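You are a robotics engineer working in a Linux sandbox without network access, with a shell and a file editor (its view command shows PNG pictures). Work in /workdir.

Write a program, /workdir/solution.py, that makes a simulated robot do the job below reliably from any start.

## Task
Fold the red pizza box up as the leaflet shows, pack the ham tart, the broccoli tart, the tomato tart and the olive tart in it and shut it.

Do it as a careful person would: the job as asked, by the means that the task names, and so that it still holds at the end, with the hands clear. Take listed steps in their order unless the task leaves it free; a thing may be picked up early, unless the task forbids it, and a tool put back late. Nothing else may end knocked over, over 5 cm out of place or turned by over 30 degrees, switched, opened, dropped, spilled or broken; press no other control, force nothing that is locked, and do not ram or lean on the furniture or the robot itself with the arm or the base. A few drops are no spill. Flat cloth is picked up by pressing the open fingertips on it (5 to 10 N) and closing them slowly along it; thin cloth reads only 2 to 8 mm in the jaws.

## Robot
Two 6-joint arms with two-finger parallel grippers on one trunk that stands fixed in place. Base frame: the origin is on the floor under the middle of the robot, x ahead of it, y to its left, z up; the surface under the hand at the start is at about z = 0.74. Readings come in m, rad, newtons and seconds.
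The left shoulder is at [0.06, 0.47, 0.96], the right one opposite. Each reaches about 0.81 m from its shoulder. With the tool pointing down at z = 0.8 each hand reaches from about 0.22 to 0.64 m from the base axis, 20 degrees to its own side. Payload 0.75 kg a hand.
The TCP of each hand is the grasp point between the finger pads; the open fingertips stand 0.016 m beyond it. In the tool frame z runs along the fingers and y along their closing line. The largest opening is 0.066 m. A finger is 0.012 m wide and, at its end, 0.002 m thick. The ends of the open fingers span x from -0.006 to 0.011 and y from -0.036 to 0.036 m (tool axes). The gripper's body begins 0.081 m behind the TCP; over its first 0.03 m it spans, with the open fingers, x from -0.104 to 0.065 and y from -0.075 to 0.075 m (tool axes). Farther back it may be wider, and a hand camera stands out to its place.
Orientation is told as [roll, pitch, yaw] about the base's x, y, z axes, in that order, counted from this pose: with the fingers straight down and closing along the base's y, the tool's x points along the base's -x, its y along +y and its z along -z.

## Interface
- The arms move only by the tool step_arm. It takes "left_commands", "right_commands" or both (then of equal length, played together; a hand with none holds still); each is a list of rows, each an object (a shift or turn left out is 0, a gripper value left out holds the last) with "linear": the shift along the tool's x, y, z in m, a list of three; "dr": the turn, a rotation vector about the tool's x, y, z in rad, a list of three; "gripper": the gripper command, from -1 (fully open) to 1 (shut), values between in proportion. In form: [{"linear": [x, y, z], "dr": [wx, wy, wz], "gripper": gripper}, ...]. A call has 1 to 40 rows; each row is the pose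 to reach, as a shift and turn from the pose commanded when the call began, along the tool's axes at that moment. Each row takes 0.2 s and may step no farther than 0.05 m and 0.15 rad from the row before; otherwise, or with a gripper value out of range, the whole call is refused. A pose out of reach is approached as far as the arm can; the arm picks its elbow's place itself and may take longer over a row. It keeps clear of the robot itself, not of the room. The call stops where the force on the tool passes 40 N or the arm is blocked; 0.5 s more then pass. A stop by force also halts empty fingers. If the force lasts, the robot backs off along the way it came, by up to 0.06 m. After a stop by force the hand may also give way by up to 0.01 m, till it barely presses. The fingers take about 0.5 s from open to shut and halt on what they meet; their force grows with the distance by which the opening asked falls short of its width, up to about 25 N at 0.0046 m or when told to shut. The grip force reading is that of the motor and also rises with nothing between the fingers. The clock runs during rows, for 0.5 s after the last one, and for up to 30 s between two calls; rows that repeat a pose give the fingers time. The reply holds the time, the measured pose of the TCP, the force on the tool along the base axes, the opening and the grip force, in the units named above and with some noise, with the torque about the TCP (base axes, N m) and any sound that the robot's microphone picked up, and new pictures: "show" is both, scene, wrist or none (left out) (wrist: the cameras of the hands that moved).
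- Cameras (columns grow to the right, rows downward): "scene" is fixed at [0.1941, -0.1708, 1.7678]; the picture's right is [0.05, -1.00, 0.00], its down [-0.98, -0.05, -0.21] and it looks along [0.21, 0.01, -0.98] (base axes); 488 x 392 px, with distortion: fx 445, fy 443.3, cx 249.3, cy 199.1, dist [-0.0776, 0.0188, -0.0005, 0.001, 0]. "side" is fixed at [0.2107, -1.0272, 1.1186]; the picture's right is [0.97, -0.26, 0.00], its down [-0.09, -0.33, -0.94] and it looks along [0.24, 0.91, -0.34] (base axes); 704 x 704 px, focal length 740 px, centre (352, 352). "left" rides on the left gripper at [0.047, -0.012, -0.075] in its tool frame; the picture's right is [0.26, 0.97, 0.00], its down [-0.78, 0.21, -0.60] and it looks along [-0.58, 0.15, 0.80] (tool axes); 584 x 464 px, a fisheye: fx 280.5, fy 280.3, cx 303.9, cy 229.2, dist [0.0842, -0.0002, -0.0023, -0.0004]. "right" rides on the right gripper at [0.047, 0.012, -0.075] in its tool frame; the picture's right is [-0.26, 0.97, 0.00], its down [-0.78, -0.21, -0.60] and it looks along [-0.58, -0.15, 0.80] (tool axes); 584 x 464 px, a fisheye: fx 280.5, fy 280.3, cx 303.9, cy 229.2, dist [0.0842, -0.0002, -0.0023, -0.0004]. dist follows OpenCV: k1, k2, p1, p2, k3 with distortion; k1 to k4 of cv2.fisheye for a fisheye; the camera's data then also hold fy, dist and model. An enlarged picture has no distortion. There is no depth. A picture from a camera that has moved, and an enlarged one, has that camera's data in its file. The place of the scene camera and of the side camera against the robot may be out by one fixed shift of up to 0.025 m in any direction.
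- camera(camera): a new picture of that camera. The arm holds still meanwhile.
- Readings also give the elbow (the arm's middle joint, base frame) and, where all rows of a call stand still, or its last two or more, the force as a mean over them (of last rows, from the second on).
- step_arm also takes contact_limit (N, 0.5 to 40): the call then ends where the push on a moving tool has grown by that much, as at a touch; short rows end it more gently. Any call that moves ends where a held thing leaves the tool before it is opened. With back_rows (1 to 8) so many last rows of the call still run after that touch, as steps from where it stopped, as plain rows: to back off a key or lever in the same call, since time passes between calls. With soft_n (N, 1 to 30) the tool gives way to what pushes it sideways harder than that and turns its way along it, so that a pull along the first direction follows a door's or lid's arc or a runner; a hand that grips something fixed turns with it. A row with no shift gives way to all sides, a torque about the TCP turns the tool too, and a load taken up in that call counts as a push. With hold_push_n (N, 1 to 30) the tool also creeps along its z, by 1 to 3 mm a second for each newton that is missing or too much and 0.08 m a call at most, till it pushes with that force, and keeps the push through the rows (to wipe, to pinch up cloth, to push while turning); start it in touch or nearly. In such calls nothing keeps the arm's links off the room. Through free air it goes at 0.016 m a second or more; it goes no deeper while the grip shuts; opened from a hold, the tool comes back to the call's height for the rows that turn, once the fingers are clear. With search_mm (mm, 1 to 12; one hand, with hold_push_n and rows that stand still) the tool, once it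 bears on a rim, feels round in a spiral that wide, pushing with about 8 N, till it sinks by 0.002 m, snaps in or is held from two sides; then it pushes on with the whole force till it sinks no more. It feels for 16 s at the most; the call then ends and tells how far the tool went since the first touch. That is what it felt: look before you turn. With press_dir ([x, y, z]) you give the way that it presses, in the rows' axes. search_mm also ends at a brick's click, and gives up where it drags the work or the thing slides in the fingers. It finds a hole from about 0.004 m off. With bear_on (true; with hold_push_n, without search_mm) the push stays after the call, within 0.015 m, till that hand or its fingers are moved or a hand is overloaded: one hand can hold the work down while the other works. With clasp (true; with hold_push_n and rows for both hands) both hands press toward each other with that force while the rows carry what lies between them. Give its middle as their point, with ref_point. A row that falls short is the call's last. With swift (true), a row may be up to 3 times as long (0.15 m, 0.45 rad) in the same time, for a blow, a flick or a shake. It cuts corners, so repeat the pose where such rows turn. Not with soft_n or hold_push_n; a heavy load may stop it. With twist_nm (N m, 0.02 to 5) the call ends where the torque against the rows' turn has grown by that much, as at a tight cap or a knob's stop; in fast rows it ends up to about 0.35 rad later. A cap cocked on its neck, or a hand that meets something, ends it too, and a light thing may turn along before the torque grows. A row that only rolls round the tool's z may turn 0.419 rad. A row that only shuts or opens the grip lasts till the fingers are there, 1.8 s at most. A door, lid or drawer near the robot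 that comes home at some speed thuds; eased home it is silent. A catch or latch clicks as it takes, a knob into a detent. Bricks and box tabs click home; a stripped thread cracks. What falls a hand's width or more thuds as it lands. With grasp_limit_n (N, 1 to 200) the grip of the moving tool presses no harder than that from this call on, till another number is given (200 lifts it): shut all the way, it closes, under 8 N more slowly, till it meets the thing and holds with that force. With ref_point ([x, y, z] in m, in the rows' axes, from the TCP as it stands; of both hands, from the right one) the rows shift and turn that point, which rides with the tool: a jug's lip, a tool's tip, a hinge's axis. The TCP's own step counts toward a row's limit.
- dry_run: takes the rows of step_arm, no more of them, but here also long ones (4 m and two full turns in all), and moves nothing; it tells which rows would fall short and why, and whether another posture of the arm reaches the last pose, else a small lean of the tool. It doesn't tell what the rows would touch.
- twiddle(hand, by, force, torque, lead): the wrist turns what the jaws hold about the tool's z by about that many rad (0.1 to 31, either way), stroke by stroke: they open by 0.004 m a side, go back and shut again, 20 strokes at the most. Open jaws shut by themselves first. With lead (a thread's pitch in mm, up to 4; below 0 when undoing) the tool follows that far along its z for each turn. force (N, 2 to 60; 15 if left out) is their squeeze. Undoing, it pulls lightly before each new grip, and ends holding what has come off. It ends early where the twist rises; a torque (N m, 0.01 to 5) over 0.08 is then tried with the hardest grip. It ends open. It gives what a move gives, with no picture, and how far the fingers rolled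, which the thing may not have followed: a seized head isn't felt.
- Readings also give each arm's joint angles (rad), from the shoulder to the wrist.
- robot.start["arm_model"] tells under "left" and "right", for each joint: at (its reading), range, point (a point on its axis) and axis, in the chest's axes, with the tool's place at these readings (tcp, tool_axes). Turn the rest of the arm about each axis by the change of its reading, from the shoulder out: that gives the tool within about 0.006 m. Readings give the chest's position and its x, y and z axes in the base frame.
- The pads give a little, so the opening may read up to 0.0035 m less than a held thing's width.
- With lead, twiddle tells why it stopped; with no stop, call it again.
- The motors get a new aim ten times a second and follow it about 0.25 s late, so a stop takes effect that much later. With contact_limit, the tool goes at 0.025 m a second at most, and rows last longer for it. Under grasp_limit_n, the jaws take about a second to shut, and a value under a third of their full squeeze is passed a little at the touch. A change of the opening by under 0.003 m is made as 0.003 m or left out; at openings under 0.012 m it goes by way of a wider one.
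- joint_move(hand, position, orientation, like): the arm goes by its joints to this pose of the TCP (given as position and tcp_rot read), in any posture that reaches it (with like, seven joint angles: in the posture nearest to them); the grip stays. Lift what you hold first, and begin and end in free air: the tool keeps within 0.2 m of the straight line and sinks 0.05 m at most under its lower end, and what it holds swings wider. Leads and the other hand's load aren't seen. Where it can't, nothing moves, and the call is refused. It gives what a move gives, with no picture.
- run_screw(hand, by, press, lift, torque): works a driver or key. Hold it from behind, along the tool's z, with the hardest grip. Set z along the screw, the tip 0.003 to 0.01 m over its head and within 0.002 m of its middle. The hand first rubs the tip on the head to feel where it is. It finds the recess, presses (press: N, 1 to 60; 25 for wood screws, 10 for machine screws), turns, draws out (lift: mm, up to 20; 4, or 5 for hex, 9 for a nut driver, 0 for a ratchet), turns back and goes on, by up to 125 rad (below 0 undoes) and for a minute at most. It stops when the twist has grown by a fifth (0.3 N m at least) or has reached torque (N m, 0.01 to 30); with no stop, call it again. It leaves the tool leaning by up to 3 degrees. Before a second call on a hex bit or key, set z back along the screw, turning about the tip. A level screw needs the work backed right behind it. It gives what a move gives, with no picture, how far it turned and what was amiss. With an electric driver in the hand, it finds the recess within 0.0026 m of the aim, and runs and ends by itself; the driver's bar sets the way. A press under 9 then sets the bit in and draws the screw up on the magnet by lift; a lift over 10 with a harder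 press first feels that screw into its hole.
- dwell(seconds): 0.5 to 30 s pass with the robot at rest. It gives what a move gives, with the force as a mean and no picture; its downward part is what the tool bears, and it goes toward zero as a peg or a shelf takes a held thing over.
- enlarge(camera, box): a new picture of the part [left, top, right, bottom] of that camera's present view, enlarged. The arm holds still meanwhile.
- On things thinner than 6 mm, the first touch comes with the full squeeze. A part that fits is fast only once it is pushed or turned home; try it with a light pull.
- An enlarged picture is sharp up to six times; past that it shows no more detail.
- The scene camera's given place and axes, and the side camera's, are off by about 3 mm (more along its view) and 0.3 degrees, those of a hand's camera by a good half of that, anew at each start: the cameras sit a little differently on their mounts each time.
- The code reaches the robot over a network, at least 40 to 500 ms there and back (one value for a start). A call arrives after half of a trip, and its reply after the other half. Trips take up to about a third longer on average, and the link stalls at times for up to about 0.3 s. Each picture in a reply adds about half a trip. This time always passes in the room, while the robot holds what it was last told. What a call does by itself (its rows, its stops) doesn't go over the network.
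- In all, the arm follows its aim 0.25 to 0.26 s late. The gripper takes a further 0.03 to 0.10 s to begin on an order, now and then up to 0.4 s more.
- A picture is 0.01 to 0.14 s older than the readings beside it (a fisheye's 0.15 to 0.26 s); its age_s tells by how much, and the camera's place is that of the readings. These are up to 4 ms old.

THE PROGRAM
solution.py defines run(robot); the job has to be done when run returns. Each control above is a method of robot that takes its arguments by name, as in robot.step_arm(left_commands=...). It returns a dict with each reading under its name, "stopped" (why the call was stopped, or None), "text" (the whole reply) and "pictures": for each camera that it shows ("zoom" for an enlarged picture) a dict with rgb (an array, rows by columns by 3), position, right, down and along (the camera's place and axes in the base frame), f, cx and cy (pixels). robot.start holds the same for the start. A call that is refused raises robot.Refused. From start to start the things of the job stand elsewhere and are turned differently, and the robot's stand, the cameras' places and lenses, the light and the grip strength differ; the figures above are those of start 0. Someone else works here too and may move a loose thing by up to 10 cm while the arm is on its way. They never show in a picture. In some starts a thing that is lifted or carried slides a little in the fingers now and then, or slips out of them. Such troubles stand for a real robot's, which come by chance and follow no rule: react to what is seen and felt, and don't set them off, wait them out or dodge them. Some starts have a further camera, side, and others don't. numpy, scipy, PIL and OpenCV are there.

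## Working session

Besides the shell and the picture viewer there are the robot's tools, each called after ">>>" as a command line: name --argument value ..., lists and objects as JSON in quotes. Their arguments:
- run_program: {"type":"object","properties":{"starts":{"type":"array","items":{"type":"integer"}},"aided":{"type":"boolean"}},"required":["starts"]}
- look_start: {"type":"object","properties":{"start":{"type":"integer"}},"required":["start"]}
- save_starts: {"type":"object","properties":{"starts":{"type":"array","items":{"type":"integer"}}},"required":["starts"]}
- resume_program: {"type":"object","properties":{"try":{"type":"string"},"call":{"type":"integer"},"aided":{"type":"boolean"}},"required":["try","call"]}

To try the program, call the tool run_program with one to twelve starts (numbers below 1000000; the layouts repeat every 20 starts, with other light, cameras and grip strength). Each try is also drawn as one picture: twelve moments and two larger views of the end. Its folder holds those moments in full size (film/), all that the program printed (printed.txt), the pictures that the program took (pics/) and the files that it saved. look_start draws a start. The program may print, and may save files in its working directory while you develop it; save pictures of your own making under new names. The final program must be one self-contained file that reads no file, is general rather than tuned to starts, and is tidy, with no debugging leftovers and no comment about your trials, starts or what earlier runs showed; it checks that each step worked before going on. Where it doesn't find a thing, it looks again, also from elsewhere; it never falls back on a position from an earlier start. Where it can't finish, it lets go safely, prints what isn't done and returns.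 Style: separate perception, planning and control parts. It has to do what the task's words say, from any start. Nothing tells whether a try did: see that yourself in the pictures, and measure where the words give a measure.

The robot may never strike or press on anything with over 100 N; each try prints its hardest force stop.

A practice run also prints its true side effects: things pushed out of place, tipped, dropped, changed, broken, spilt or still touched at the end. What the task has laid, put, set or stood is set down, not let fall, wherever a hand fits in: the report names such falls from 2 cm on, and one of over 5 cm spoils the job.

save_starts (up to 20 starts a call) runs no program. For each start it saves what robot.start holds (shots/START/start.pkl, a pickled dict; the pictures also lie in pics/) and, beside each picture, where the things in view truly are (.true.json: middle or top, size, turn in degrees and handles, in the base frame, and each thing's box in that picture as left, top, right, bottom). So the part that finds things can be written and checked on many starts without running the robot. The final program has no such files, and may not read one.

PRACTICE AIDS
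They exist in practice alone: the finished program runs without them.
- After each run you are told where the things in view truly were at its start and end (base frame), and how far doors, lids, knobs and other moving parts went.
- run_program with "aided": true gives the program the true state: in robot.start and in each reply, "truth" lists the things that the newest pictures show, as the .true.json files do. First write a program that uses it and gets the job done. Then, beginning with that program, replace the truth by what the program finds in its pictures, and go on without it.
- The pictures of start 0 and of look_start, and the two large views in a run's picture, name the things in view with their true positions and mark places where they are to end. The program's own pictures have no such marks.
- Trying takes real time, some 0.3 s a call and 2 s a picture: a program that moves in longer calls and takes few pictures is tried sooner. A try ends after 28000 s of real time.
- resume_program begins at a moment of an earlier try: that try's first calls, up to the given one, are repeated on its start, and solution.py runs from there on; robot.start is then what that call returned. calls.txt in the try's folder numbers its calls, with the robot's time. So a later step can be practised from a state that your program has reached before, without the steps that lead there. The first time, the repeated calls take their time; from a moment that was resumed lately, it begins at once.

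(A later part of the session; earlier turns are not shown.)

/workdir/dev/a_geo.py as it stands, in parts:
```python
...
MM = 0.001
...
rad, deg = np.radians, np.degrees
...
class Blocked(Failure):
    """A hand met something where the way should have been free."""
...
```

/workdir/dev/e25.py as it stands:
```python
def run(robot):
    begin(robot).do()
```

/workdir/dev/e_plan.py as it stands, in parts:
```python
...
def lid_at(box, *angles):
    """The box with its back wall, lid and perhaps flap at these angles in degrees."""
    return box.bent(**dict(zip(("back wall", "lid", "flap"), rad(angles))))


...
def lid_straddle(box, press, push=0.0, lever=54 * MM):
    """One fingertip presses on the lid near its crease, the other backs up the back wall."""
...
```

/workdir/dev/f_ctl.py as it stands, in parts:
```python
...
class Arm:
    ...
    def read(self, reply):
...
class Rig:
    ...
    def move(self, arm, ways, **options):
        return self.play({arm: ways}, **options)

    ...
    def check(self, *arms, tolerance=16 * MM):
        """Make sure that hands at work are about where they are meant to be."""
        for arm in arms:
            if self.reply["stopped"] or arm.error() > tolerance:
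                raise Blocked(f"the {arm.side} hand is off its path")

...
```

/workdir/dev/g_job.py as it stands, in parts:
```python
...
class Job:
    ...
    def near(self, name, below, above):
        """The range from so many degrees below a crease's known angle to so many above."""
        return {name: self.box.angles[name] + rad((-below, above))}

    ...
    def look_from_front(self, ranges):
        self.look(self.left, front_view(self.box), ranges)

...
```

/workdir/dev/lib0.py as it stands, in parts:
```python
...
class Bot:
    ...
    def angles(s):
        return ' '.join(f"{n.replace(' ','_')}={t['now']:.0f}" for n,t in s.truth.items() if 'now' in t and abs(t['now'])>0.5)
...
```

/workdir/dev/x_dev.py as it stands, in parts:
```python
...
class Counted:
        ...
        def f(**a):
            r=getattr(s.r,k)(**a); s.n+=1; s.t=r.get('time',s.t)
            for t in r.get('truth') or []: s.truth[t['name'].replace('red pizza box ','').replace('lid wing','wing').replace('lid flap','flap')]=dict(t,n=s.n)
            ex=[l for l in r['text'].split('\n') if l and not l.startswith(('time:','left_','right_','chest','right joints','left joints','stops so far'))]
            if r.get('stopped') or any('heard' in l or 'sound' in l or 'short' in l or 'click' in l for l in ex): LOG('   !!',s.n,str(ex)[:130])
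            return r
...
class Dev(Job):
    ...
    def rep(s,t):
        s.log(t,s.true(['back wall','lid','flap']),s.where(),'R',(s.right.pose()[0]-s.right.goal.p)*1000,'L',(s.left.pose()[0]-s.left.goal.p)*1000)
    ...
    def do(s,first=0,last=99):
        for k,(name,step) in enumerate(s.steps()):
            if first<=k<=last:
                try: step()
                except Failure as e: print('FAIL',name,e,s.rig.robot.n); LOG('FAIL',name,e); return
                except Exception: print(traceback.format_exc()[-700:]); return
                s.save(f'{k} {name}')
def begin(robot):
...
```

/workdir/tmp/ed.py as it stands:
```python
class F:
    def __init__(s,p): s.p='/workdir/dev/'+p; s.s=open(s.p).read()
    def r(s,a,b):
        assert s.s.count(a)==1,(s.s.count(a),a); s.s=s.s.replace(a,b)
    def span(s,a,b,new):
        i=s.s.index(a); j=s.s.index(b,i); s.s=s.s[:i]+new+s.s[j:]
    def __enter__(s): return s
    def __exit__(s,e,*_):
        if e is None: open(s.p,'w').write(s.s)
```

```bash
cd /workdir && sed -n 331,640p dev/g_job.py
```

```text
                    self.survey_front({**self.near("front wall", 14, 14), "inner wall": rad((10, 100)),
                                       "wall top": (top / 2, top + rad(3))})
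                    self.slide_box(*LOCKING_PLACE)
            self.save("st")
            with self.attempt():
                self.roll_over()
                self.press_tabs()
                self.let_go()
            self.use(self.right)
            locked = dict.fromkeys(carried_by("front wall"), rad(90))
            self.box = self.box.bent(**locked)
            self.survey_front({"front wall": rad((10, 92)), "wall top": rad((0, 92)), "inner wall": rad((30, 100))})
            if self.box.angles["front wall"] > rad(76) and FLAPS["inner wall"].angle(self.box) > rad(145):
                self.box = self.box.bent(**locked, **dict.fromkeys((*SIDES, *EARS[:2]), rad(90)))
                return
            if self.box.angles["front wall"] < rad(44):
                self.fold_flap("front wall", rad(47), rad(91), HOOKED_PLACE)
        raise Failure("the tabs won't go into their slots")

    def straighten_inner_wall(self, bend):
        rig, arm = self.rig, self.right
        (high, around, touching), squeeze, back = straighten_path(self.box, 1, bend)
        rig.travel(arm, high, TABLE + 0.14)
        rig.approach(arm, [around])
        rig.move(arm, [touching], speed=0.005, hold=2)
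        for part in np.array_split(squeeze, 3):
            rig.move(arm, list(part), speed=0.003, turn=0.03)
            self.log("straighten", arm.width * 1000, self.true(carried_by("front wall")))
        rig.move(arm, back, speed=0.012)

    def roll_over(self):
        """Tip the inner wall over the ears and clamp it against the front wall."""
        rig, arm = self.rig, self.right
        above, touching, *path = lock_path(self.box, 1)
        rig.travel(arm, above, TABLE + 0.14)
        rig.settle(arm)
        rig.move(arm, [touching], speed=0.01)
        for way in path:
            rig.move(arm, [way], speed=0.004)
            self.log("roll", (arm.pose()[0] - way.p) * 1000, arm.width * 1000, arm.force[2], self.true(carried_by("front wall") + ["left side"]), self.where())
        rig.move(arm, [path[-1].shifted(-Z * 3 * MM, force=-Z * 12)], speed=0.002, hold=2)
        rig.dwell(3)
        self.log("clamp", (arm.pose()[0] - way.p) * 1000, arm.width * 1000, arm.force[2], self.true(carried_by("front wall") + ["left side"]), self.where())
        self.box = self.box.bent(**{"front wall": rad(90), "wall top": rad(60), "inner wall": rad(120)},
                                 **dict.fromkeys((*SIDES, *EARS[:2]), rad(88)))

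    def press_tabs(self):
        """Press on the fold with the left hand, harder and harder, until both tabs click."""
        rig, arm = self.rig, self.left
        shoulder = arm.kin.shoulder
        self.look(arm, fold_press(self.box, shoulder, rad(32), 100 * MM).shifted(vec(-40, 110, 0) * MM, width=OPEN), {})
        tilt = min(rad((48, 52, 56)), key=lambda tilt: tilt + strain(arm, [fold_press(self.box, shoulder, tilt, -30 * MM)]))
        way = partial(fold_press, self.box, shoulder, tilt)
        rig.move(arm, [way(30 * MM)])
        rig.approach(arm, [way(8 * MM)], speed=0.006)
        rig.move(arm, [way(), way(press=25)], speed=0.003)
        clicks = rig.clicks
        rig.move(self.right, [self.right.goal], hold=5, grasp_limit_n=12)
        for press in (32, 38, 44, 49):
            done = not rig.move(arm, [way(press=press)], hold=3) or rig.clicks >= clicks + 2
            self.log("press", press, deg(tilt), (arm.pose()[0] - arm.goal.p) * 1000, arm.force[2], self.right.width * 1000, self.true(carried_by("front wall")))
            if done:
                break
        rig.withdraw(arm, [way(), way(30 * MM)], speed=0.01)

    def fold_lid_flaps(self):
        """The flap is left springy: pressing on the front wall from inside, it keeps the lid shut."""
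        for name in ("right wing", "left wing"):
            self.slide_box(*WING_PLACE)
            self.fold_flap(name, rad(85), rad(152), WING_PLACE)
        self.slide_box(*PACKING_PLACE)
        self.fold_flap("flap", rad(46), rad(90), PACKING_PLACE)
        self.slide_box(*PACKING_PLACE)

    def look_from_front(self, ranges):
        self.look(self.left, front_view(self.box), ranges)

    def raise_back(self):
        self.survey(FLAPS["flap"], best_stance(self.right, FLAPS["flap"], self.box)[0], self.near("flap", 8, 8))
        for _ in range(3):
            with self.attempt():
                self.swing_lid_up()
            self.look_from_front({"back wall": rad((0, 70)), "lid": rad((-4, 50)), **self.near("flap", 12, 6)})
            if self.box.angles["back wall"] > rad(20):
                return
        raise Failure("the back wall won't stay up")

    def swing_lid_up(self):
        """The left hand holds the tray down while the right one lifts the lid by its flap."""
        rig, left, right, box = self.rig, self.left, self.right, self.box
        rig.travel(left, side_hold(box, 20 * MM, 80 * MM), TABLE + 0.13, hold=0)
        rig.approach(left, [side_hold(box, 20 * MM, 30 * MM)])
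        rig.move(left, [side_hold(box, 20 * MM)], speed=0.01)
        rig.move(left, [side_hold(box, 0.0)], hold=3)
        rig.move(left, [side_hold(box, 0.0, press=16)], hold=2)
        back, lid, flap = (deg(box.angles[name]) for name in ("back wall", "lid", "flap"))
        arc = [lid_at(box, a, np.interp(a - back, (0, 8), (lid, 8 + lid / 2)), flap - (a - back) / 6)
               for a in np.linspace(back, 92, 19)]
        sign = min((1, -1), key=lambda sign: strain(right, [flap_grip(b, sign, 0.0) for b in arc]))
        rig.travel(right, flap_grip(box, sign, 25 * MM, 50 * MM), TABLE + 0.12, hold=0)
        rig.approach(right, [flap_grip(box, sign, 25 * MM)])
        rig.move(right, [flap_grip(box, sign, 0.0)], hold=3)
        rig.move(right, [flap_grip(b, sign, 0.0) for b in arc], speed=0.015)
        rig.dwell(15)
        self.log("lifted", left.width * 1000, right.width * 1000, (right.pose()[0] - right.goal.p) * 1000, (left.pose()[0] - left.goal.p) * 1000, self.true(["back wall", "lid", "flap"]))
        rig.move(right, [flap_grip(lid_at(box, a, a / 5 - 8), sign, 0.0) for a in (80, 70, 60, 50)], speed=0.015, hold=0)
        rig.move(right, [flap_grip(lid_at(box, 50, 2), sign, 25 * MM, off) for off in (0, 0, 70 * MM)], speed=0.015)
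        rig.move(left, [side_hold(box, 0.0), *[side_hold(box, 16 * MM, off) for off in (0, 0, 80 * MM)]], speed=0.02)
        self.box = lid_at(box, 36, 8)

    # -- shutting -----------------------------------------------------------

    def shut_lid(self):
        self.use(self.left)
        self.look_from_front({**self.near("back wall", 10, 10), **self.near("lid", 10, 10)})
        for _ in range(4):
            with self.attempt():
                if lid_slope(self.box) < rad(166):
                    self.lower_lid()
                    self.tuck_flap()
                self.press_lid()
            self.park(self.right)
            self.look_from_front({"back wall": rad((10, 91)), "lid": rad((0, 94)), "flap": rad((35, 90))})
            if lid_slope(self.box) > rad(177):
                return self.park(self.left)
        raise Failure("the lid won't stay shut")

    def lower_lid(self):
        """The left hand holds the tray down while the right one pushes the lid over from behind."""
        rig, left, right, box = self.rig, self.left, self.right, self.box
        rig.approach(left, [rim_press(box, 10 * MM)], speed=0.03)
        rig.move(left, [rim_press(box, 0, press) for press in (0, 10, 20)], speed=0.004)
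        start, *stages = raising_stages(box)
        rig.travel(right, start.shifted(-box.R @ Y * 0.08), TABLE + 0.26, hold=0)
        rig.approach(right, [start], speed=0.03)
        for ways in stages:
            rig.move(right, ways, speed=0.01)
            self.rep("fork")
            rig.check(left, right)
        rig.withdraw(left, [rim_press(box), *[rim_press(box, 4 * MM).shifted(box.R @ Y * off) for off in (0, 0.07)]],
                     speed=0.015)
        self.box = lid_at(box, 90, 69)
        rig.move(right, [lid_straddle(self.box, 4)], speed=0.008)
        rig.settle(right)
        self.rep("69")

    def tuck_flap(self):
        """The left hand bends the flap in behind the front wall while the right one lowers the lid."""
        rig, left, right, box = self.rig, self.left, self.right, self.box
        self.look_from_front({**self.near("back wall", 40, 1), **self.near("lid", 30, 14), **self.near("flap", 12, 12)})
        if lid_slope(self.box) < rad(150) or np.linalg.norm(self.box.p - box.p) > 14 * MM:
            raise Blocked("the lid hasn't come down")
        out, rest = box.R @ Y, deg(self.box.angles["flap"])
        near = flap_tuck(lid_at(box, 90, 69, rest), 31 * MM, 30 * MM, off=15 * MM)
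        rig.approach(left, [near.shifted(out * 0.03), near], speed=0.02)
        for lid, flap, lever, width, push, press in ((69, rest, 31, 30, 0, 4), (69, 66, 31, 30, 1, 4), (69, 82, 31, 30, 2, 4),
                                                     (69, 96, 31, 22, 2, 4), (70, 103, 29, 0, 2, 4), (73, 103, 26, 0, 2, 5),
                                                     (76, 101, 24, 0, 2, 7), (78, 99, 23, 0, 2, 9)):
            rig.play({left: [flap_tuck(lid_at(box, 90, lid, max(flap, rest)), lever * MM, width * MM, push=push)],
                      right: [lid_straddle(lid_at(box, 90, lid), press, 2 * push)]}, speed=0.005)
            self.rep(f"{lid} {flap:.0f}")
        tucked = left.goal.eased(0)
        rig.play({left: [tucked.shifted(out * off) for off in (15 * MM, 60 * MM)],
                  right: [lid_straddle(lid_at(box, 90, a), 12) for a in (81, 83)]}, speed=0.012)
        self.rep("83")
        rig.check(right, tolerance=8 * MM)
        self.box = lid_at(box, 90, 83, 92)

    def press_lid(self):
        """Press the lid home, and keep it there until its creases have set."""
        rig, arm, box = self.rig, self.right, self.box
        off = Z * 0.09 - box.R @ Y * 0.03
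        if np.linalg.norm(arm.goal.p - lid_straddle(box, 0).p) > 0.03:
            rig.travel(arm, lid_straddle(box, 0).shifted(off), TABLE + 0.2)
            rig.approach(arm, [lid_straddle(box, 0).shifted(off / 10)])
        rig.move(arm, [lid_straddle(lid_at(box, 89, a), 15) for a in (86, 89, 93)], speed=0.004)
        self.rep("93")
        rig.dwell(15)
        self.box = lid_at(box, 89, 92, 88)
        rig.withdraw(arm, [arm.goal.eased(0), arm.goal.eased(0).shifted(off)])

    # -- packing ------------------------------------------------------------

    def in_tray(self, tart):
        return np.abs((tart.top - self.box.p) @ self.box.R)[:2].max() < 85 * MM

    def note_tarts(self, view):
        """Remember the tarts in a picture, in place of older sightings of the same spots."""
        seen = see_tarts(view)
        self.saw_tarts(view, seen)
        if len(seen) > 2 and np.isinf(self.table_end):
            self.table_end = np.median([tart.top[1] for tart in seen]) + 0.24
        self.tarts = seen + [old for old in self.tarts if all(np.linalg.norm(old.top - new.top) > 45 * MM for new in seen)]
        return seen

    def plan_pick(self, tart):
        """The arm to take a tart, its grip, and whether it can carry the tart straight into the box."""
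        others = [other.top for other in self.tarts if np.linalg.norm(other.top - tart.top) > 45 * MM]
        grip, cost = best_tart_grip(self.right, tart.top, others, self.box, rad((0, 8, -8, -16)))
        if cost < 2.5:
            return self.right, grip, True
        plans = {arm: best_tart_grip(arm, tart.top, others, self.box) for arm in (self.left, self.right)}
        arm = min(plans, key=lambda arm: plans[arm][1])
        if plans[arm][1] > 100:
            raise Failure(f"the {tart.name} tart is out of reach")
        return arm, plans[arm][0], False

    def inspect(self, tart):
        """Hover over a tart, ready to take it; returns it as seen from there, or None if it is gone."""
        arm, grip, _ = self.plan_pick(tart)
        self.rig.travel(self.use(arm), tart_grip(tart.top, *grip).shifted(Z * 60 * MM), HOVER + TIP)
        self.tarts = [other for other in self.tarts if other is not tart]
        near = [seen for seen in self.note_tarts(self.rig.picture(arm)) if np.linalg.norm(seen.top - tart.top) < 25 * MM]
        return near[0] if near else None

    def find_tart(self, name):
        """Look for a tart from one place after another; any on the side table beyond the group is not ours."""
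        for doubtful in (False, True):
            for side, way in SURVEYS:
                arm = self.use(self.rig.arms[side])
                self.rig.travel(arm, way, way.p[2])
                for tart in self.note_tarts(self.rig.picture(arm)):
                    if (tart.name == name or doubtful and not self.in_tray(tart)) and tart.top[1] < self.table_end:
                        tart = self.inspect(tart)
                        if tart and tart.name == name:
                            return tart
        raise Failure(f"the {name} tart is nowhere to be seen")

    def relay_spot(self):
        """A bare place that both hands reach, at the height of a tart's top."""
        self.rig.travel(self.use(self.left), RELAY_SURVEY, RELAY_SURVEY.p[2])
        view = self.rig.picture(self.left)
        self.note_tarts(view)

        def cost(spot):
            room = min([np.linalg.norm((tart.top - spot)[:2]) for tart in self.tarts] + [spot[1] - extent(self.box)[1][1]])
            reach = max(np.linalg.norm((spot - arm.kin.shoulder)[:2]) for arm in (self.left, self.right))
            return bareness(view, spot) + 30 * max(0.0, 0.085 - room) + 4 * max(0.0, reach - 0.57) + abs(spot[0] - 0.32)

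        spot = min(RELAY_SPOTS, key=cost)
        on_slate = view.sample(view.yellow, view.project(spot + disc(20 * MM, 4 * MM))).mean() < 0.13
        return spot + Z * (TART_HEIGHT + SLATE * on_slate)

    def move_tart(self, tart, spot):
        """Take a tart lightly and set it down with its top at a spot; False if it was missed or lost."""
        rig = self.rig
        arm, (yaw, pitch), direct = self.plan_pick(tart)
        top = vec(*tart.top[:2], np.clip(tart.top[2], TABLE + TART_HEIGHT, TABLE + TART_HEIGHT + SLATE) - MM)
        take = tart_grip(top, yaw, pitch)
        others = [other.top for other in self.tarts if other is not tart]
        grip, _ = best_tart_grip(arm, spot, others, self.box, [0.0 if direct else pitch])
        put = tart_grip(spot - Z * 3 * MM, *grip, width=0.0)
        rig.travel(self.use(arm), take.shifted(Z * 35 * MM), top[2] + 50 * MM)
        rig.settle(arm)
        held = rig.move(arm, [take], speed=0.008)
        if held:
            rig.move(arm, [replace(take, width=0.0)], hold=8, grasp_limit_n=TART_GRIP)
            held = arm.width > 1.5 * TART_RADIUS
        self.log("take", tart.name, arm.side, deg(yaw), deg(pitch), (arm.pose()[0] - take.p) * 1000, arm.width * 1000, arm.grip_force)
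        if held:
            height = TABLE + TART_HEIGHT + (RIM + 12 * MM if direct or self.in_tray(tart) else 45 * MM)
            held = rig.travel(arm, put.shifted(Z * (height - put.p[2])), height) and arm.width > 1.5 * TART_RADIUS
        if held:
            rig.settle(arm)
            held = rig.move(arm, [put.shifted(Z * 12 * MM)], speed=0.014, hold=0) and rig.move(arm, [put], speed=0.004)
        self.log("put", held, (arm.pose()[0] - put.p) * 1000, arm.width * 1000)
        rig.move(arm, [replace(arm.goal, width=OPEN)], hold=3)
        rig.move(arm, [arm.goal.shifted(Z * 80 * MM)], speed=0.014, grasp_limit_n=200)
        self.tarts = [other for other in self.tarts if other is not tart]
        return held

    def pack_tart(self, name):
        """Bring a tart into the box, if need be by way of a place where the right hand can take it over."""
        tart = None
        for _ in range(8):
            tart = tart or self.find_tart(name)
            if self.plan_pick(tart)[2]:
                others = [other.top for other in self.tarts if other is not tart]
                places = [self.box.at(*place, CARD + TART_HEIGHT) for place in TART_PLACES]
                spot = max(places, key=lambda place: min([np.linalg.norm(place - top) for top in others] + [56 * MM]))
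            else:
                spot = self.relay_spot()
                tart = self.inspect(tart)
            if tart and self.move_tart(tart, spot):
                tart = self.inspect(Tart(spot, name, 0.0))
                if tart and self.in_tray(tart):
                    return
            else:
                tart = None
        raise Failure(f"the {name} tart could not be packed")
```

```bash
cd /workdir && ./mk e25.py && timeout 500 python3 tmp/dry2.py 5 2>&1 | tail -8; python3 tmp/t23.py 63,5,812 63,5,795 63,29,744 63,3,764; grep -H '## 10' runs/063_*/log.txt; cat tmp/t23.py; cat lg
```

```text
['5'] {'l:let_go': 0.04} (-268, 66) [(-268, 74), (-240, 97), (-240, 97)]
63,5,812 0.91 [ 387.2 -213.9  739.6] h-1.8 bw:57~4(Tnan) lid:40~2(T55) flap:56~3(T37)
63,5,795 0.72 [ 385.6 -211.8  740.7] h-1.3 bw:93~1(T90) lid:65~2(T68) flap:53~3(T50)
63,29,744 0.86 [ 386.  -209.7  738.8] h0.5 bw:85~3(Tnan) lid:96~3(T92) flap:87~18(T88)
63,3,764 0.61 [ 384.4 -224.4  740.2] h0.5 flap:56~1(T57)
runs/063_start29/log.txt:## 10 pack the olive tart call 702 t 1701
runs/063_start3/log.txt:## 10 pack the olive tart call 949 t 2442
runs/063_start4/log.txt:## 10 pack the olive tart call 858 t 1928
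runs/063_start5/log.txt:## 10 pack the olive tart call 770 t 1732
runs/063_start8/log.txt:## 10 pack the olive tart call 829 t 2023
exec(open('/workdir/tmp/L.py').read())
ims=[]
for a in sys.argv[1:]:
    r,s,n=map(int,a.split(','))
    v,pr,rg,fit,T=lk(r,s,n); seen=see_box(v,pr,rg); b=seen.box
    print(a,f'{seen.share:.2f}',b.p*1000,f'h{deg(b.heading):.1f}',' '.join(f"{short(k)}:{deg(b.angles[k]):.0f}~{deg(seen.doubt[k]):.0f}(T{T.get(k,np.nan):.0f})" for k in rg))
    ims.append(draw(v,seen)[:380])
sheet(ims,min(3,len(ims)))
#!/bin/bash
# lg run start from_pattern to_pattern
sed -n "/${3:-.}/,/${4:-ZZZZ}/p" runs/$1_start$2/log.txt | sed 's/  saw#/s/; s/ \+/ /g; s/\[ /[/g; s/ \]/]/g; s/the force on the tool passed its limit at //; s/(the readings.*//' | cut -c1-${W:-125}
```

View /workdir/tmp/a.png

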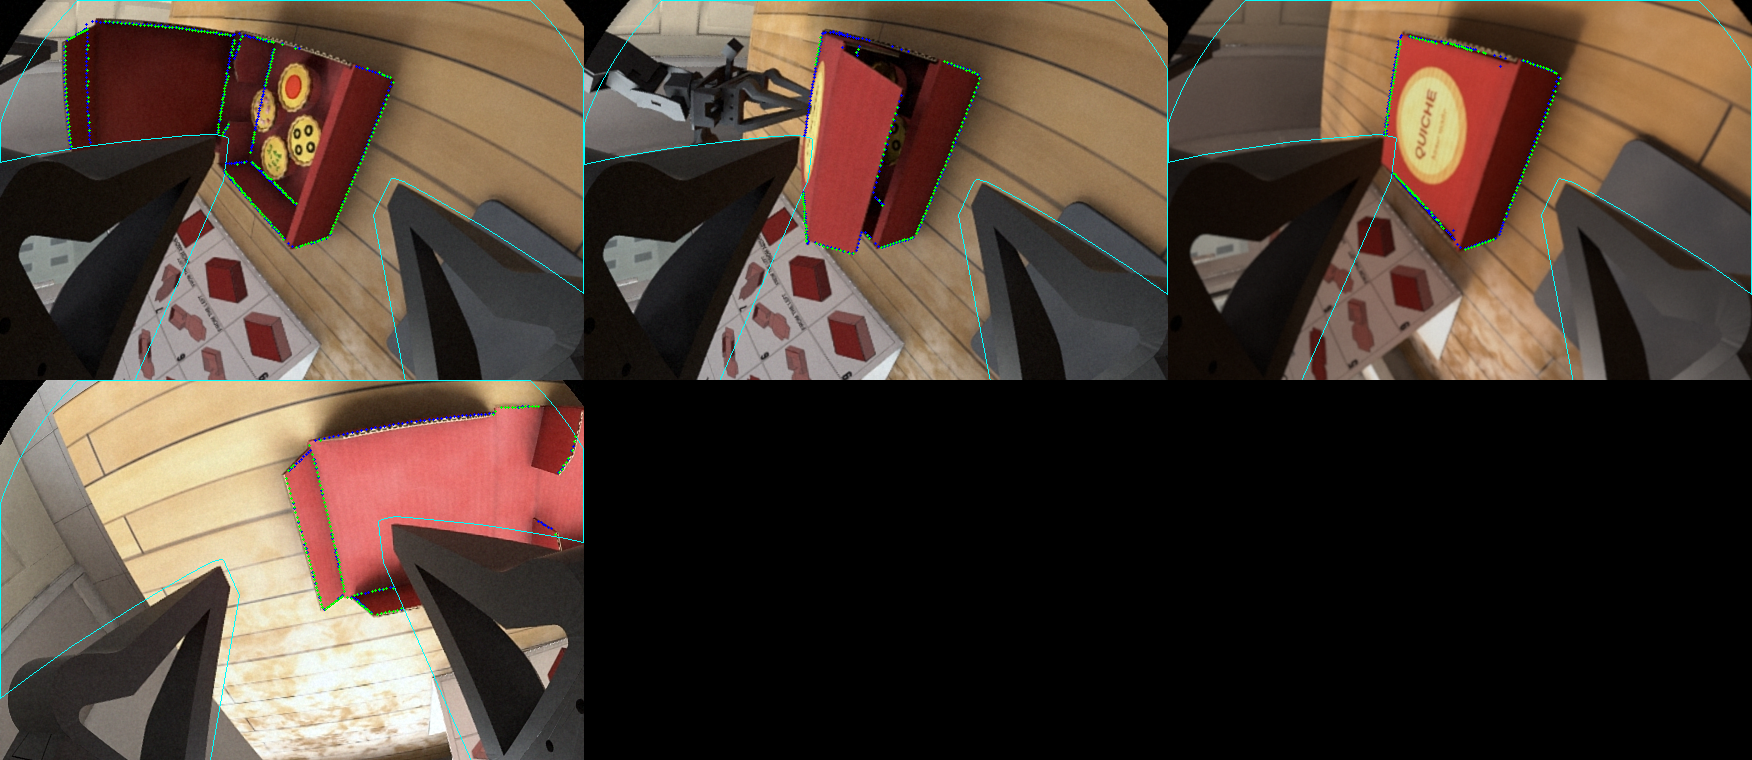

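```bash
cd /workdir && cat > dev/e26.py <<'E'
def run(robot):
    begin(robot).do(11)
E
./mk e26.py runs/063_start5/ck_770.pkl; ./lg 063 5 '## 10'
```

```text
## 10 pack the olive tart call 770 t 1732
s773 n304 0.73 [385. -213.] z0.3 h-1.1 [-3. 3.] bw:34? lid:8!5
fork 40 T?+6+50 [388. -216.] R [0.1 -1.7 -2.5] L [0.2 0.5 -4.]
fork 55 T?+8+50 [388. -216.] R [-0.1 -1.5 -1.4] L [0.2 0.5 -4.]
fork 68 T?+10+50 [388. -216.] R [0.6 -1.2 1.1] L [0.2 0.5 -4.]
fork 80 T80+11+50 [388. -216.] R [-0.9 -0.1 -0.1] L [0.2 0.5 -4.]
58 T90+60+50 [388. -216.] R [-1.2 -1.5 -4.4] L [0.2 0.5 -4.]
69 T90+68+50 [388. -216.] R [0.9 1.7 0.8] L [-1.3 -1.4 -5.8]
s795 n126 0.67 [386. -212.] z0.7 h-1.3 [-2. 4.] bw:93 lid:65 flap:53
90 T89+70+79 [388. -216.] R [1. 0.5 0.6] L [-1. -0.3 -0.3]
70 104 T87+80+71 [388. -215.] R [0.5 -1. 0.2] L [1.5 1.9 -0.4]
73 106 T87+84+65 [389. -216.] R [0.9 -1.6 -0.5] L [2.4 2.8 -2.5]
76 104 T87+85+59 [389. -217.] R [-0.1 -1.9 -2.4] L [3.6 1.2 1.3]
78 101 T87+87+52 [389. -217.] R [-0.8 -2.3 -2.7] L [3.5 0.2 2.7]
83 T89+86+46 [388. -216.] R [-2.1 -1.6 -2.5] L [-1.1 -1.7 -6.5]
93 T90+87+28 [388. -216.] R [-1.9 0.3 3.7] L [-1. -1.5 -6.6]
s812 n272 0.78 [387. -214.] z-0.4 h-1.8 [-1. 2.] bw:57? lid:40!55 flap:56!37
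fork 40 T?+55+37 [388. -216.] R [-0.1 0.2 0.9] L [-0.9 0.9 -3.3]
fork 55 T?+55+37 [388. -216.] R [-0.6 2. 1.7] L [-0.9 0.9 -3.3]
fork 68 T?+56+37 [388. -216.] R [-0. -0.4 1.5] L [-0.9 0.9 -3.3]
fork 80 T59+62+38 [389. -215.] R [2.9 -3.9 13.] L [-0.4 1.3 -3.6]
 !! 826 ['stopped in row 3 (right hand): 57 N 
58 T60+61+38 [389. -213.] R [0. 0. 0.] L [-1. 1.1 -3.7]
BLOCKED the left hand is off its path
s834 n316 0.77 [388. -208.] z-0.3 h-1.6 [-1. 3.] bw:59? lid:47!55 flap:43!38
BLOCKED something is in the way of the left hand
s839 n333 0.78 [388. -208.] z-0.5 h-1.6 [-1. 3.] bw:59? lid:48!55 flap:41!38
BLOCKED something is in the way of the left hand
s844 n342 0.81 [388. -208.] z-0.3 h-1.5 [-1. 3.] bw:57? lid:51!55 flap:38
FAIL shut the lid the lid won't stay shut
```

>>> resume_program --try "063_start5" --call 770 --aided true

```text
start 5: the program ran to its end; ended at 1818 s after 43 calls; force stops 1, the hardest at 51 N; side effects: none; picture: runs/064_start5/film.png
truly, at the start (base frame, m): red pizza box middle [0.37, -0.272, 0.741], turned 172.0 degrees; ham tart middle [0.397, 0.124, 0.759], turned 90.0 degrees; red pizza box inside top [0.37, -0.273, 0.743], turned 172.0 degrees; broccoli tart middle [0.397, 0.036, 0.759], turned 160.0 degrees; tomato tart middle [0.537, 0.181, 0.756], turned -107.0 degrees; olive tart middle [0.485, 0.036, 0.759], turned -60.0 degrees; red pizza box left side middle [0.482, -0.288, 0.741], turned to 0.0 degrees (shut 90.0, open 0.0); red pizza box front wall middle [0.388, -0.155, 0.741], turned to -0.0 degrees (shut 90.0, open 0.0); red pizza box left front ear middle [0.499, -0.172, 0.741], turned to -0.0 degrees (shut 90.0, open 0.0); red pizza box wall top middle [0.392, -0.125, 0.741], turned to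 -0.0 degrees (shut 90.0, open 0.0); serving slate middle [0.441, 0.08, 0.744], turned -90.0 degrees; red pizza box inner wall middle [0.396, -0.096, 0.741], turned to -0.0 degrees (shut 90.0, open 0.0); red pizza box right side middle [0.258, -0.255, 0.741], turned to 0.0 degrees (shut 90.0, open 0.0); red pizza box back wall middle [0.353, -0.389, 0.741], turned to -0.0 degrees (shut 90.0, open 0.0); red pizza box right front ear middle [0.276, -0.139, 0.741], turned to -0.0 degrees (shut 90.0, open 0.0); red pizza box left back ear middle [0.465, -0.405, 0.741], turned to 0.0 degrees (shut 90.0, open 0.0)
truly, at the end (base frame, m): red pizza box middle [0.388, -0.216, 0.741], turned 178.0 degrees; ham tart middle [0.383, -0.267, 0.754], turned -32.0 degrees; red pizza box inside top [0.388, -0.217, 0.743], turned 178.0 degrees; broccoli tart middle [0.427, -0.224, 0.754], turned 143.0 degrees; tomato tart middle [0.342, -0.221, 0.754], turned 176.0 degrees; olive tart middle [0.388, -0.183, 0.754], turned -102.0 degrees; red pizza box lid middle [0.387, -0.223, 0.791], turned to 94.4 degrees (shut 90.0, open 0.0); red pizza box right back ear middle [0.328, -0.303, 0.768], turned to 89.5 degrees (shut 90.0, open 0.0); red pizza box back wall middle [0.385, -0.308, 0.768], turned to 87.7 degrees (shut 90.0, open 0.0); red pizza box right lid wing middle [0.305, -0.218, 0.77], turned to 89.4 degrees (shut 90.0, open 0.0); red pizza box right side middle [0.301, -0.213, 0.768], turned to 89.7 degrees (shut 90.0, open 0.0); red pizza box left back ear middle [0.443, -0.305, 0.768], turned to 89.6 degrees (shut 90.0, open 0.0); red pizza box wall top middle [0.39, -0.127, 0.795], turned to 79.4 degrees (shut 90.0, open 0.0); red pizza box left lid wing middle [0.469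, -0.222, 0.77], turned to 92.2 degrees (shut 90.0, open 0.0); red pizza box left side middle [0.474, -0.218, 0.768], turned to 89.7 degrees (shut 90.0, open 0.0); red pizza box right front ear middle [0.333, -0.126, 0.768], turned to 89.6 degrees (shut 90.0, open 0.0)
truly, parts that move: red pizza box left side turns from 90 (shut) to 0 (open) degrees: 0 at the start, 0 to 148.2 on the way, 89.7 at the end; red pizza box front wall turns from 90 (shut) to 0 (open) degrees: -0 at the start, -0.1 to 92.7 on the way, 89.6 at the end; red pizza box left front ear turns from 90 (shut) to 0 (open) degrees: -0 at the start, -27.9 to 136.4 on the way, 89.6 at the end; red pizza box wall top turns from 90 (shut) to 0 (open) degrees: -0 at the start, -2.7 to 81.4 on the way, 79.4 at the end; red pizza box inner wall turns from 90 (shut) to 0 (open) degrees: -0 at the start, -0 to 155 on the way, 99.7 at the end; red pizza box right side turns from 90 (shut) to 0 (open) degrees: 0 at the start, 0 to 146.7 on the way, 89.7 at the end; red pizza box back wall turns from 90 (shut) to 0 (open) degrees: -0 at the start, -1.3 to 90.5 on the way, 87.7 at the end; red pizza box right front ear turns from 90 (shut) to 0 (open) degrees: -0 at the start, -27.9 to 135.3 on the way, 89.6 at the end
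```

```bash
cd /workdir && ./lg 064 5; ls runs/064_start5 runs/064_start5/film
```

```text
s773 n315 0.82 [385. -213.] z0.2 h-1.1 [-3. 3.] bw:35? lid:8
fork T?+6+50 [388. -216.] R [-1. -0.5 -0.3] L [-1.3 0.9 -3.5]
fork T?+8+50 [388. -216.] R [-0.4 -1.2 -1.4] L [-1.3 0.9 -3.5]
fork T?+10+50 [388. -216.] R [-0.4 -0.1 0.4] L [-1.3 0.9 -3.5]
fork T80+11+50 [388. -216.] R [-0.1 0.3 0.5] L [-1.3 0.9 -3.5]
fork T90+60+50 [388. -216.] R [-1.2 -1.5 -4.1] L [-1.3 0.8 -3.5]
69 T90+68+50 [388. -216.] R [0.8 1.4 0.9] L [-0.8 -0.6 -5.6]
s792 n136 0.73 [386. -212.] z0.5 h-1.2 [-2. 4.] bw:93 lid:65 flap:52
69 52 T90+68+55 [388. -216.] R [0.8 1.3 0.9] L [-0.7 3.3 -1.8]
69 66 T90+68+67 [388. -216.] R [0.6 1.3 1.] L [-0.3 2.4 -1.3]
69 82 T90+68+83 [388. -216.] R [0.6 1.6 1.2] L [-0.4 2.2 -1.5]
69 96 T90+68+97 [388. -216.] R [0.6 1.6 1.3] L [1.4 1.9 -2.6]
70 103 T90+68+104 [388. -216.] R [0.5 1.8 1.3] L [2.3 2.1 -4.7]
73 103 T90+74+104 [388. -216.] R [0.4 1.1 0.3] L [1.2 1. -3.8]
76 101 T88+79+102 [388. -216.] R [-0.4 0.3 -1.2] L [1.3 -0. -3.1]
78 99 T87+83+96 [388. -216.] R [-1.1 -0.5 -1.7] L [-0. -0.2 -2.2]
83 T87+88+90 [387. -216.] R [-1.3 -0.9 -1.8] L [-1.5 -2. -7.7]
93 T88+94+85 [387. -216.] R [-1.3 -1.7 -0.2] L [-1.5 -2. -7.7]
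s812 n130 0.88 [385. -212.] z0.7 h-1.6 [-3. 4.] bw:89? lid:93 flap:88
## 11 shut the lid call 813 t 1818
runs/064_start5:
calls.txt
ck_813.pkl
film
film.png
log.txt
look0773.pkl
look0792.pkl
look0812.pkl
pics
printed.txt
solution.py

runs/064_start5/film:
00_0s.png
01_60s.png
02_94s.png
03_153s.png
04_260s.png
05_424s.png
06_613s.png
07_843s.png
08_1039s.png
09_1288s.png
10_1511s.png
11_1818s.png
```

```bash
cd /workdir && python3 - <<'E'
exec(open('tmp/ed.py').read())
with F('e_plan.py') as f:
    f.r("if back > 42 and lid > 35:","if back > 40 and lid > 25:")
E
cat > dev/e27.py <<'E'
def run(robot):
    j=begin(robot)
    good=Job.tuck_flap
    def bad(s):
        Dev.tuck_flap=good
        box=s.box
        s.rig.move(s.right,[lid_straddle(lid_at(box,90,a),10) for a in (75,80,83)],speed=0.005)
        s.rep('bad'); s.box=lid_at(box,90,83,92)
    Dev.tuck_flap=bad
    j.do(11)
E
./mk e27.py runs/063_start5/ck_770.pkl
```

```text
(no output)
```

>>> resume_program --try "063_start5" --call 770 --aided true

```text
start 5: the program ran to its end; ended at 2048 s after 157 calls; force stops 1, the hardest at 41 N; side effects: none; picture: runs/065_start5/film.png
truly, at the start (base frame, m): red pizza box middle [0.37, -0.272, 0.741], turned 172.0 degrees; ham tart middle [0.397, 0.124, 0.759], turned 90.0 degrees; red pizza box inside top [0.37, -0.273, 0.743], turned 172.0 degrees; broccoli tart middle [0.397, 0.036, 0.759], turned 160.0 degrees; tomato tart middle [0.537, 0.181, 0.756], turned -107.0 degrees; olive tart middle [0.485, 0.036, 0.759], turned -60.0 degrees; red pizza box left side middle [0.482, -0.288, 0.741], turned to 0.0 degrees (shut 90.0, open 0.0); red pizza box front wall middle [0.388, -0.155, 0.741], turned to -0.0 degrees (shut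 90.0, open 0.0); red pizza box left front ear middle [0.499, -0.172, 0.741], turned to -0.0 degrees (shut 90.0, open 0.0); red pizza box wall top middle [0.392, -0.125, 0.741], turned to -0.0 degrees (shut 90.0, open 0.0); serving slate middle [0.441, 0.08, 0.744], turned -90.0 degrees; red pizza box inner wall middle [0.396, -0.096, 0.741], turned to -0.0 degrees (shut 90.0, open 0.0); red pizza box right side middle [0.258, -0.255, 0.741], turned to 0.0 degrees (shut 90.0, open 0.0); red pizza box back wall middle [0.353, -0.389, 0.741], turned to -0.0 degrees (shut 90.0, open 0.0); red pizza box right front ear middle [0.276, -0.139, 0.741], turned to -0.0 degrees (shut 90.0, open 0.0); red pizza box left back ear middle [0.465, -0.405, 0.741], turned to 0.0 degrees (shut 90.0, open 0.0)
truly, at the end (base frame, m): red pizza box middle [0.388, -0.125, 0.741], turned 178.0 degrees; ham tart middle [0.383, -0.177, 0.754], turned -32.0 degrees; red pizza box inside top [0.388, -0.127, 0.743], turned 178.0 degrees; broccoli tart middle [0.428, -0.134, 0.754], turned 142.0 degrees; tomato tart middle [0.342, -0.131, 0.754], turned 175.0 degrees; olive tart middle [0.389, -0.092, 0.754], turned -103.0 degrees; red pizza box lid middle [0.387, -0.157, 0.848], turned to 59.2 degrees (shut 90.0, open 0.0); red pizza box right lid wing middle [0.305, -0.138, 0.834], turned to 88.4 degrees (shut 90.0, open 0.0); serving slate middle [0.441, 0.08, 0.744], turned -90.0 degrees; red pizza box lid flap middle [0.39, -0.073, 0.917], turned to -4.3 degrees (shut 90.0, open 0.0); red pizza box right back ear middle [0.327, -0.212, 0.768], turned to 89.1 degrees (shut 90.0, open 0.0); red pizza box back wall middle [0.384, -0.22, 0.768], turned to 82.1 degrees (shut 90.0, open 0.0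); red pizza box wall top middle [0.391, -0.037, 0.795], turned to 79.5 degrees (shut 90.0, open 0.0); red pizza box left lid wing middle [0.469, -0.144, 0.834], turned to 90.8 degrees (shut 90.0, open 0.0); red pizza box left back ear middle [0.442, -0.216, 0.768], turned to 89.1 degrees (shut 90.0, open 0.0); red pizza box front wall middle [0.391, -0.033, 0.768], turned to 89.6 degrees (shut 90.0, open 0.0)
truly, parts that move: red pizza box left side turns from 90 (shut) to 0 (open) degrees: 0 at the start, 0 to 89.3 on the way, 89.2 at the end; red pizza box front wall turns from 90 (shut) to 0 (open) degrees: -0 at the start, -0 to 90.5 on the way, 89.6 at the end; red pizza box left front ear turns from 90 (shut) to 0 (open) degrees: -0 at the start, -0 to -0 on the way, -0 at the end; red pizza box wall top turns from 90 (shut) to 0 (open) degrees: -0 at the start, -0 to 79.7 on the way, 79.5 at the end; red pizza box inner wall turns from 90 (shut) to 0 (open) degrees: -0 at the start, -0 to 99.7 on the way, 99.6 at the end; red pizza box right side turns from 90 (shut) to 0 (open) degrees: 0 at the start, 0 to 89.3 on the way, 89.2 at the end; red pizza box back wall turns from 90 (shut) to 0 (open) degrees: -0 at the start, -0 to 90.5 on the way, 82.1 at the end; red pizza box right front ear turns from 90 (shut) to 0 (open) degrees: -0 at the start, -0 to 90.1 on the way, 89.6 at the end
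FAIL shut the lid the box can't be made out 927
```

```bash
cd /workdir && ./lg 065 5
```

```text
s773 n309 0.83 [385. -213.] z0.3 h-1.1 [-3. 3.] bw:33? lid:10!5
fork T?+6+50 [388. -216.] R [0.1 -1.4 -2.4] L [-1.5 0.7 -3.8]
fork T?+8+50 [388. -216.] R [-0.4 -1.5 -1.4] L [-1.5 0.7 -3.8]
fork T?+10+50 [388. -216.] R [0.1 -0.1 0.5] L [-1.5 0.7 -3.8]
fork T80+11+50 [388. -216.] R [-0.6 0.3 0.4] L [-1.5 0.7 -3.8]
fork T90+59+50 [388. -216.] R [-1.1 -1.7 -3.4] L [-1.4 0.7 -3.8]
69 T90+68+50 [388. -216.] R [1. 1.6 0.6] L [-1.1 -1.2 -6.2]
bad T90+86+39 [388. -216.] R [-2.3 -1.6 -3.5] L [-1.1 -1.2 -6.2]
93 T90+88+14 [388. -216.] R [-1.9 -2.2 3.1] L [-1.1 -1.2 -6.2]
s800 n292 0.89 [387. -213.] z-0.4 h-0.6 [-1. 3.] bw:60? lid:46!55 flap:35!29
fork T57+55+? [388. -216.] R [0.3 0.4 0.2] L [-1. 1. -3.2]
fork T72+55+? [388. -216.] R [0.2 0.2 0.3] L [-1. 1. -3.2]
fork T84+55+29 [388. -216.] R [0.5 -0.7 0.4] L [-1. 1.1 -3.2]
fork T86+66+29 [388. -216.] R [-1.8 -0.4 -3.] L [-1. 0.9 -3.2]
69 T86+73+29 [388. -213.] R [-0.9 0.2 0.9] L [-0.7 -1.7 -6.1]
s819 n176 0.76 [386. -209.] z-0.1 h-0.5 [-2. 4.] bw:88 lid:71 flap:28
69 28 T86+73+30 [388. -213.] R [-1.1 0.1 0.9] L [-0.1 0.6 -0.7]
69 66 T86+77+43 [388. -213.] R [-1.2 0.2 0.9] L [0.4 0. 0.1]
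69 82 T86+80+45 [389. -214.] R [-1.2 1.1 1.6] L [1.4 0.7 -1.4]
69 96 T87+82+41 [394. -219.] R [0.7 -4.7 1.1] L [9. 6.2 -1.9]
70 103 T87+89+31 [400. -221.] R [3.4 -10.7 -0.7] L [18.1 10.6 0.2]
73 103 T87+89+32 [400. -222.] R [3.8 -11.7 -1.3] L [18.6 8.8 6.]
76 101 T87+90+29 [400. -223.] R [4.3 -11.2 -0.8] L [19.6 9.8 4.4]
78 99 T87+90+24 [401. -225.] R [4.4 -11.4 -1.7] L [20.1 10.6 0.1]
83 T88+92+-30 [380. -188.] R [-3.3 -3. -2.2] L [-1.5 -5.9 2.5]
93 T88+91+-30 [380. -188.] R [-2.7 -2.8 2.8] L [-1.1 -5.4 2.5]
s839 n288 0.91 [379. -183.] z0.0 h-3.6 [-1. 3.] bw:69? lid:29!55 flap:37!-3
fork T60+60+? [380. -186.] R [1.4 -1.8 1.5] L [-1.4 0.9 -3.4]
fork T67+56+? [380. -186.] R [1.5 -0.8 2.1] L [-1.4 0.9 -3.4]
fork T79+57+? [380. -186.] R [1.4 -0.2 2.7] L [-1.4 0.9 -3.4]
fork T87+65+-3 [380. -186.] R [-2. -0.5 -3.5] L [-1.4 0.8 -3.5]
69 T86+74+-3 [381. -182.] R [0. 0.3 -0.1] L [-0.8 -1.5 -4.9]
s860 n127 0.67 [379. -178.] z0.4 h-3.8 [-2. 4.] bw:91!86 lid:63!74 flap:27!-3
69 27 T86+74+-9 [381. -182.] R [0. 0.2 -0.2] L [-1.6 0.1 1.4]
69 66 T86+74+-6 [381. -182.] R [0.2 0.5 0.] L [-3.2 -1.3 1.4]
69 82 T86+74+-8 [381. -182.] R [-0.2 1. 0.] L [-2.9 -1.8 1.1]
69 96 T86+74+-11 [381. -182.] R [-0.4 1.3 0.] L [-3.3 -1.5 -0.7]
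70 103 T87+74+-13 [381. -182.] R [-0.9 1.9 0.1] L [-3.2 -1.4 -1.7]
73 103 T86+76+-18 [381. -182.] R [-0.9 1.3 0.4] L [-4. -1.8 -2.3]
76 101 T87+79+-23 [381. -182.] R [-0.8 1.4 0.4] L [-4.1 -2.8 -2.7]
78 99 T87+81+-27 [381. -182.] R [-0.8 1.1 0.3] L [-4. -3.4 -3.5]
83 T87+90+-6 [381. -182.] R [-2.1 -2.3 -3.7] L [-1.4 -2.3 -6.9]
93 T88+91+-12 [381. -182.] R [-2.1 -2.7 2.9] L [-1. -2.1 -6.7]
s880 n292 0.92 [380. -179.] z-0.3 h-3.2 [-1. 3.] bw:69? lid:29!56 flap:36!-6
fork T61+60+? [381. -182.] R [0.7 -1. 1.6] L [-0.7 -0.6 -3.2]
fork T67+56+? [381. -182.] R [0.7 -0.2 2.3] L [-0.7 -0.6 -3.2]
fork T80+57+? [381. -182.] R [0.6 0.5 2.8] L [-0.7 -0.6 -3.2]
fork T89+75+-6 [381. -182.] R [2.4 4. 14.9] L [-0.3 -0.5 -3.3]
 !! 895 ['stopped in row 3 (right hand): 41 N 
69 T90+83+-5 [382. -182.] R [0. 0. 0.] L [0. 0. 0.]
s898 n146 0.68 [379. -179.] z0.3 h-3.6 [-3. 3.] bw:90 lid:69!73 flap:24!-5
69 24 T89+82+-5 [382. -182.] R [3.1 5.4 14.7] L [0.1 1.2 -0.3]
69 66 T89+86+-5 [382. -182.] R [3.1 5.2 14.4] L [-1.3 0.1 -0.1]
69 82 T89+85+-5 [382. -182.] R [3.1 5.8 14.3] L [-1.6 -0.5 0.2]
69 96 T90+83+-6 [382. -182.] R [3.2 6. 14.4] L [-1.7 -0.1 -0.7]
70 103 T89+82+-24 [382. -182.] R [3.6 5.6 14.6] L [-0.5 3.7 -3.8]
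73 103 T87+85+-24 [382. -182.] R [3.4 4.4 15.1] L [-0.8 1.5 -1.2]
76 101 T87+87+-26 [383. -182.] R [3.6 4.5 15.1] L [-0.4 0.3 -0.1]
78 99 T87+88+-27 [383. -182.] R [3.6 5.2 15.] L [-0.3 -0.6 2.4]
83 T90+85+-27 [388. -127.] R [-0.1 3.6 4.6] L [-0.8 -2.4 0.4]
93 T90+85+-27 [388. -127.] R [-3. -2.3 1.5] L [-0.8 -2.4 0.4]
s919 n63 0.21 [391. -205.] z-0.1 h1.2 [3. -80.] bw:93? lid:51!59 flap:87!-4
s921 n153 0.52 [388. -121.] z0.2 h-1.0 [0. 4.] fw:89 wt:80 iw:90!100 bw:88? lid:51!59 flap:42!-4 ls:90? lw:101!91 lfe:90? lbe
s925 n103 0.48 [388. -115.] z0.0 h-92.4 [0. 10.] fw:99!90 wt:72!80 iw:90!100 bw:90!82 lid:49!59 flap:38!-4 ls:90? lw:92? lfe:
s927 n119 0.46 [389. -117.] z0.0 h-92.6 [1. 8.] fw:98!90 wt:90!80 iw:90? bw:91!82 lid:43!59 flap:89!-4 ls:90? lw:92 lfe:90? l
FAIL shut the lid the box can't be made out
```

```bash
cd /workdir && python3 - <<'E'
exec(open('tmp/ed.py').read())
with F('g_job.py') as f:
    f.r('''        rig.check(right, tolerance=8 * MM)
        self.box = lid_at(box, 90, 83, 92)
''','''        rig.check(right, tolerance=8 * MM)
        self.box = lid_at(box, 88, 87, 90)
        self.look_from_front({**self.near("lid", 8, 6), "flap": rad((25, 100))})
        outside, self.box = self.box.angles["flap"] < rad(66), lid_at(box, 90, 83, 92)
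        if outside:
            raise Blocked("the flap is outside the front wall")
''')
    f.r('''"lid": rad((0, 94)), "flap": rad((35, 90))})''','''"lid": rad((0, 94)), "flap": rad((25, 90))})''')
E
cat > dev/e27.py <<'E'
def run(robot):
    j=begin(robot)
    good=Job.tuck_flap
    def bad(s):
        Dev.tuck_flap=good
        box=s.box
        s.rig.move(s.right,[lid_straddle(lid_at(box,90,a),12) for a in (75,80,83)],speed=0.005)
        s.rep('bad'); s.box = lid_at(box, 88, 87, 90)
        s.look_from_front({**s.near("lid", 8, 6), "flap": rad((25, 100))})
        s.box=lid_at(box,90,83,92); raise Blocked('x')
    Dev.tuck_flap=bad
    j.do(11)
E
./mk e27.py runs/063_start5/ck_770.pkl; W=150 ./lg 063 5 '## 5' '## 10'
```

```text
## 5 fold the wings and the flap call 608 t 1398
s610 n112 0.73 [386. -221.] z-0.6 h-0.2 [1. 6.] flap:53
lifted 2.0 2.0 [-0.2 -2. -3.4] [-0.7 1. -3.2] T?+15+35
s631 n327 0.80 [385. -224.] z0.4 h-0.6 [-3. 3.] bw:34? lid:11!6 flap:44!50
## 6 raise the back wall call 631 t 1463
 tarts#634 o97[-3,6,-4] h97[-3,5,-2] t67[-3,8,-3]
 tarts#636 h100[-3,4,-3] b95[-2,4,-4] t72[-1,7,-4]
 tarts#638 b98[-3,5,-4] o98[-2,6,-4]
 tarts#640 h100[-3,4,-3] b95[-2,4,-4] t87[-1,7,-4] o75[-1,3,-5]
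take ham left -75.0 0.0 [-1.5 -0.1 -0.9] 44.7 2.6
put True [0.4 -0.1 1.4] 44.7
 tarts#657 h90[-3,4,0] b77[0,5,-5]
take ham right 30.0 0.0 [-0.4 0.1 -0.4] 47.5 1.7
put True [0.6 -0.6 0.6] 47.5
 tarts#668 h100[0,4,-1]
## 7 pack the ham tart call 668 t 1535
 tarts#671 o97[-3,6,-5] t70[-4,8,-2]
 tarts#673 o97[-2,7,-3] t78[-1,5,-3]
 tarts#675 o95[-3,6,-4] b82[-2,5,-3]
 tarts#678 b100[-1,5,-3] o73[0,6,-5]
take broccoli right 30.0 -16.0 [-1. 2. 1.] 44.0 2.2
put True [1.1 0.8 2.2] 44.0
 tarts#693 b100[0,4,0]
## 8 pack the broccoli tart call 693 t 1581
 tarts#696 o90[-3,6,-4] t70[-4,8,-2]
 tarts#698 t72[-1,7,-3]
 tarts#700 o93[-2,6,-4] b80[0,10,1] h>T69[-1,9,2]
 tarts#702 t77[-2,6,-4]
take tomato left -60.0 0.0 [0.3 0.4 1.] 44.5 4.2
put True [-0.2 -1.3 2.8] 44.7
 tarts#718 t67[0,1,-1]
take tomato right 30.0 0.0 [-0. -0.3 -0.1] 43.5 4.7
put True [0.4 0.6 1.] 43.5
 tarts#731 t100[-1,4,-1] b98[-2,5,1] h72[-2,7,0]
## 9 pack the tomato tart call 731 t 1651
 tarts#734 o90[-3,6,-4]
 tarts#736 o100[-3,6,-4]
 tarts#738 o100[-2,5,-4] t90[-1,9,3] b72[-2,7,2] h71[-2,9,3]
 tarts#740 o100[-3,6,-4]
take olive left 150.0 8.0 [-0.1 0.8 -1.8] 45.0 2.2
put True [0.3 -2.9 3.2] 45.0
 tarts#757 o92[-2,3,0]
take olive right 30.0 0.0 [-0.2 -0.7 -1.3] 44.0 3.3
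put True [0.9 0.1 1.6] 43.7
 tarts#770 o95[-1,4,0] h93[-1,6,-1] t82[0,3,0]
## 10 pack the olive tart call 770 t 1732
```

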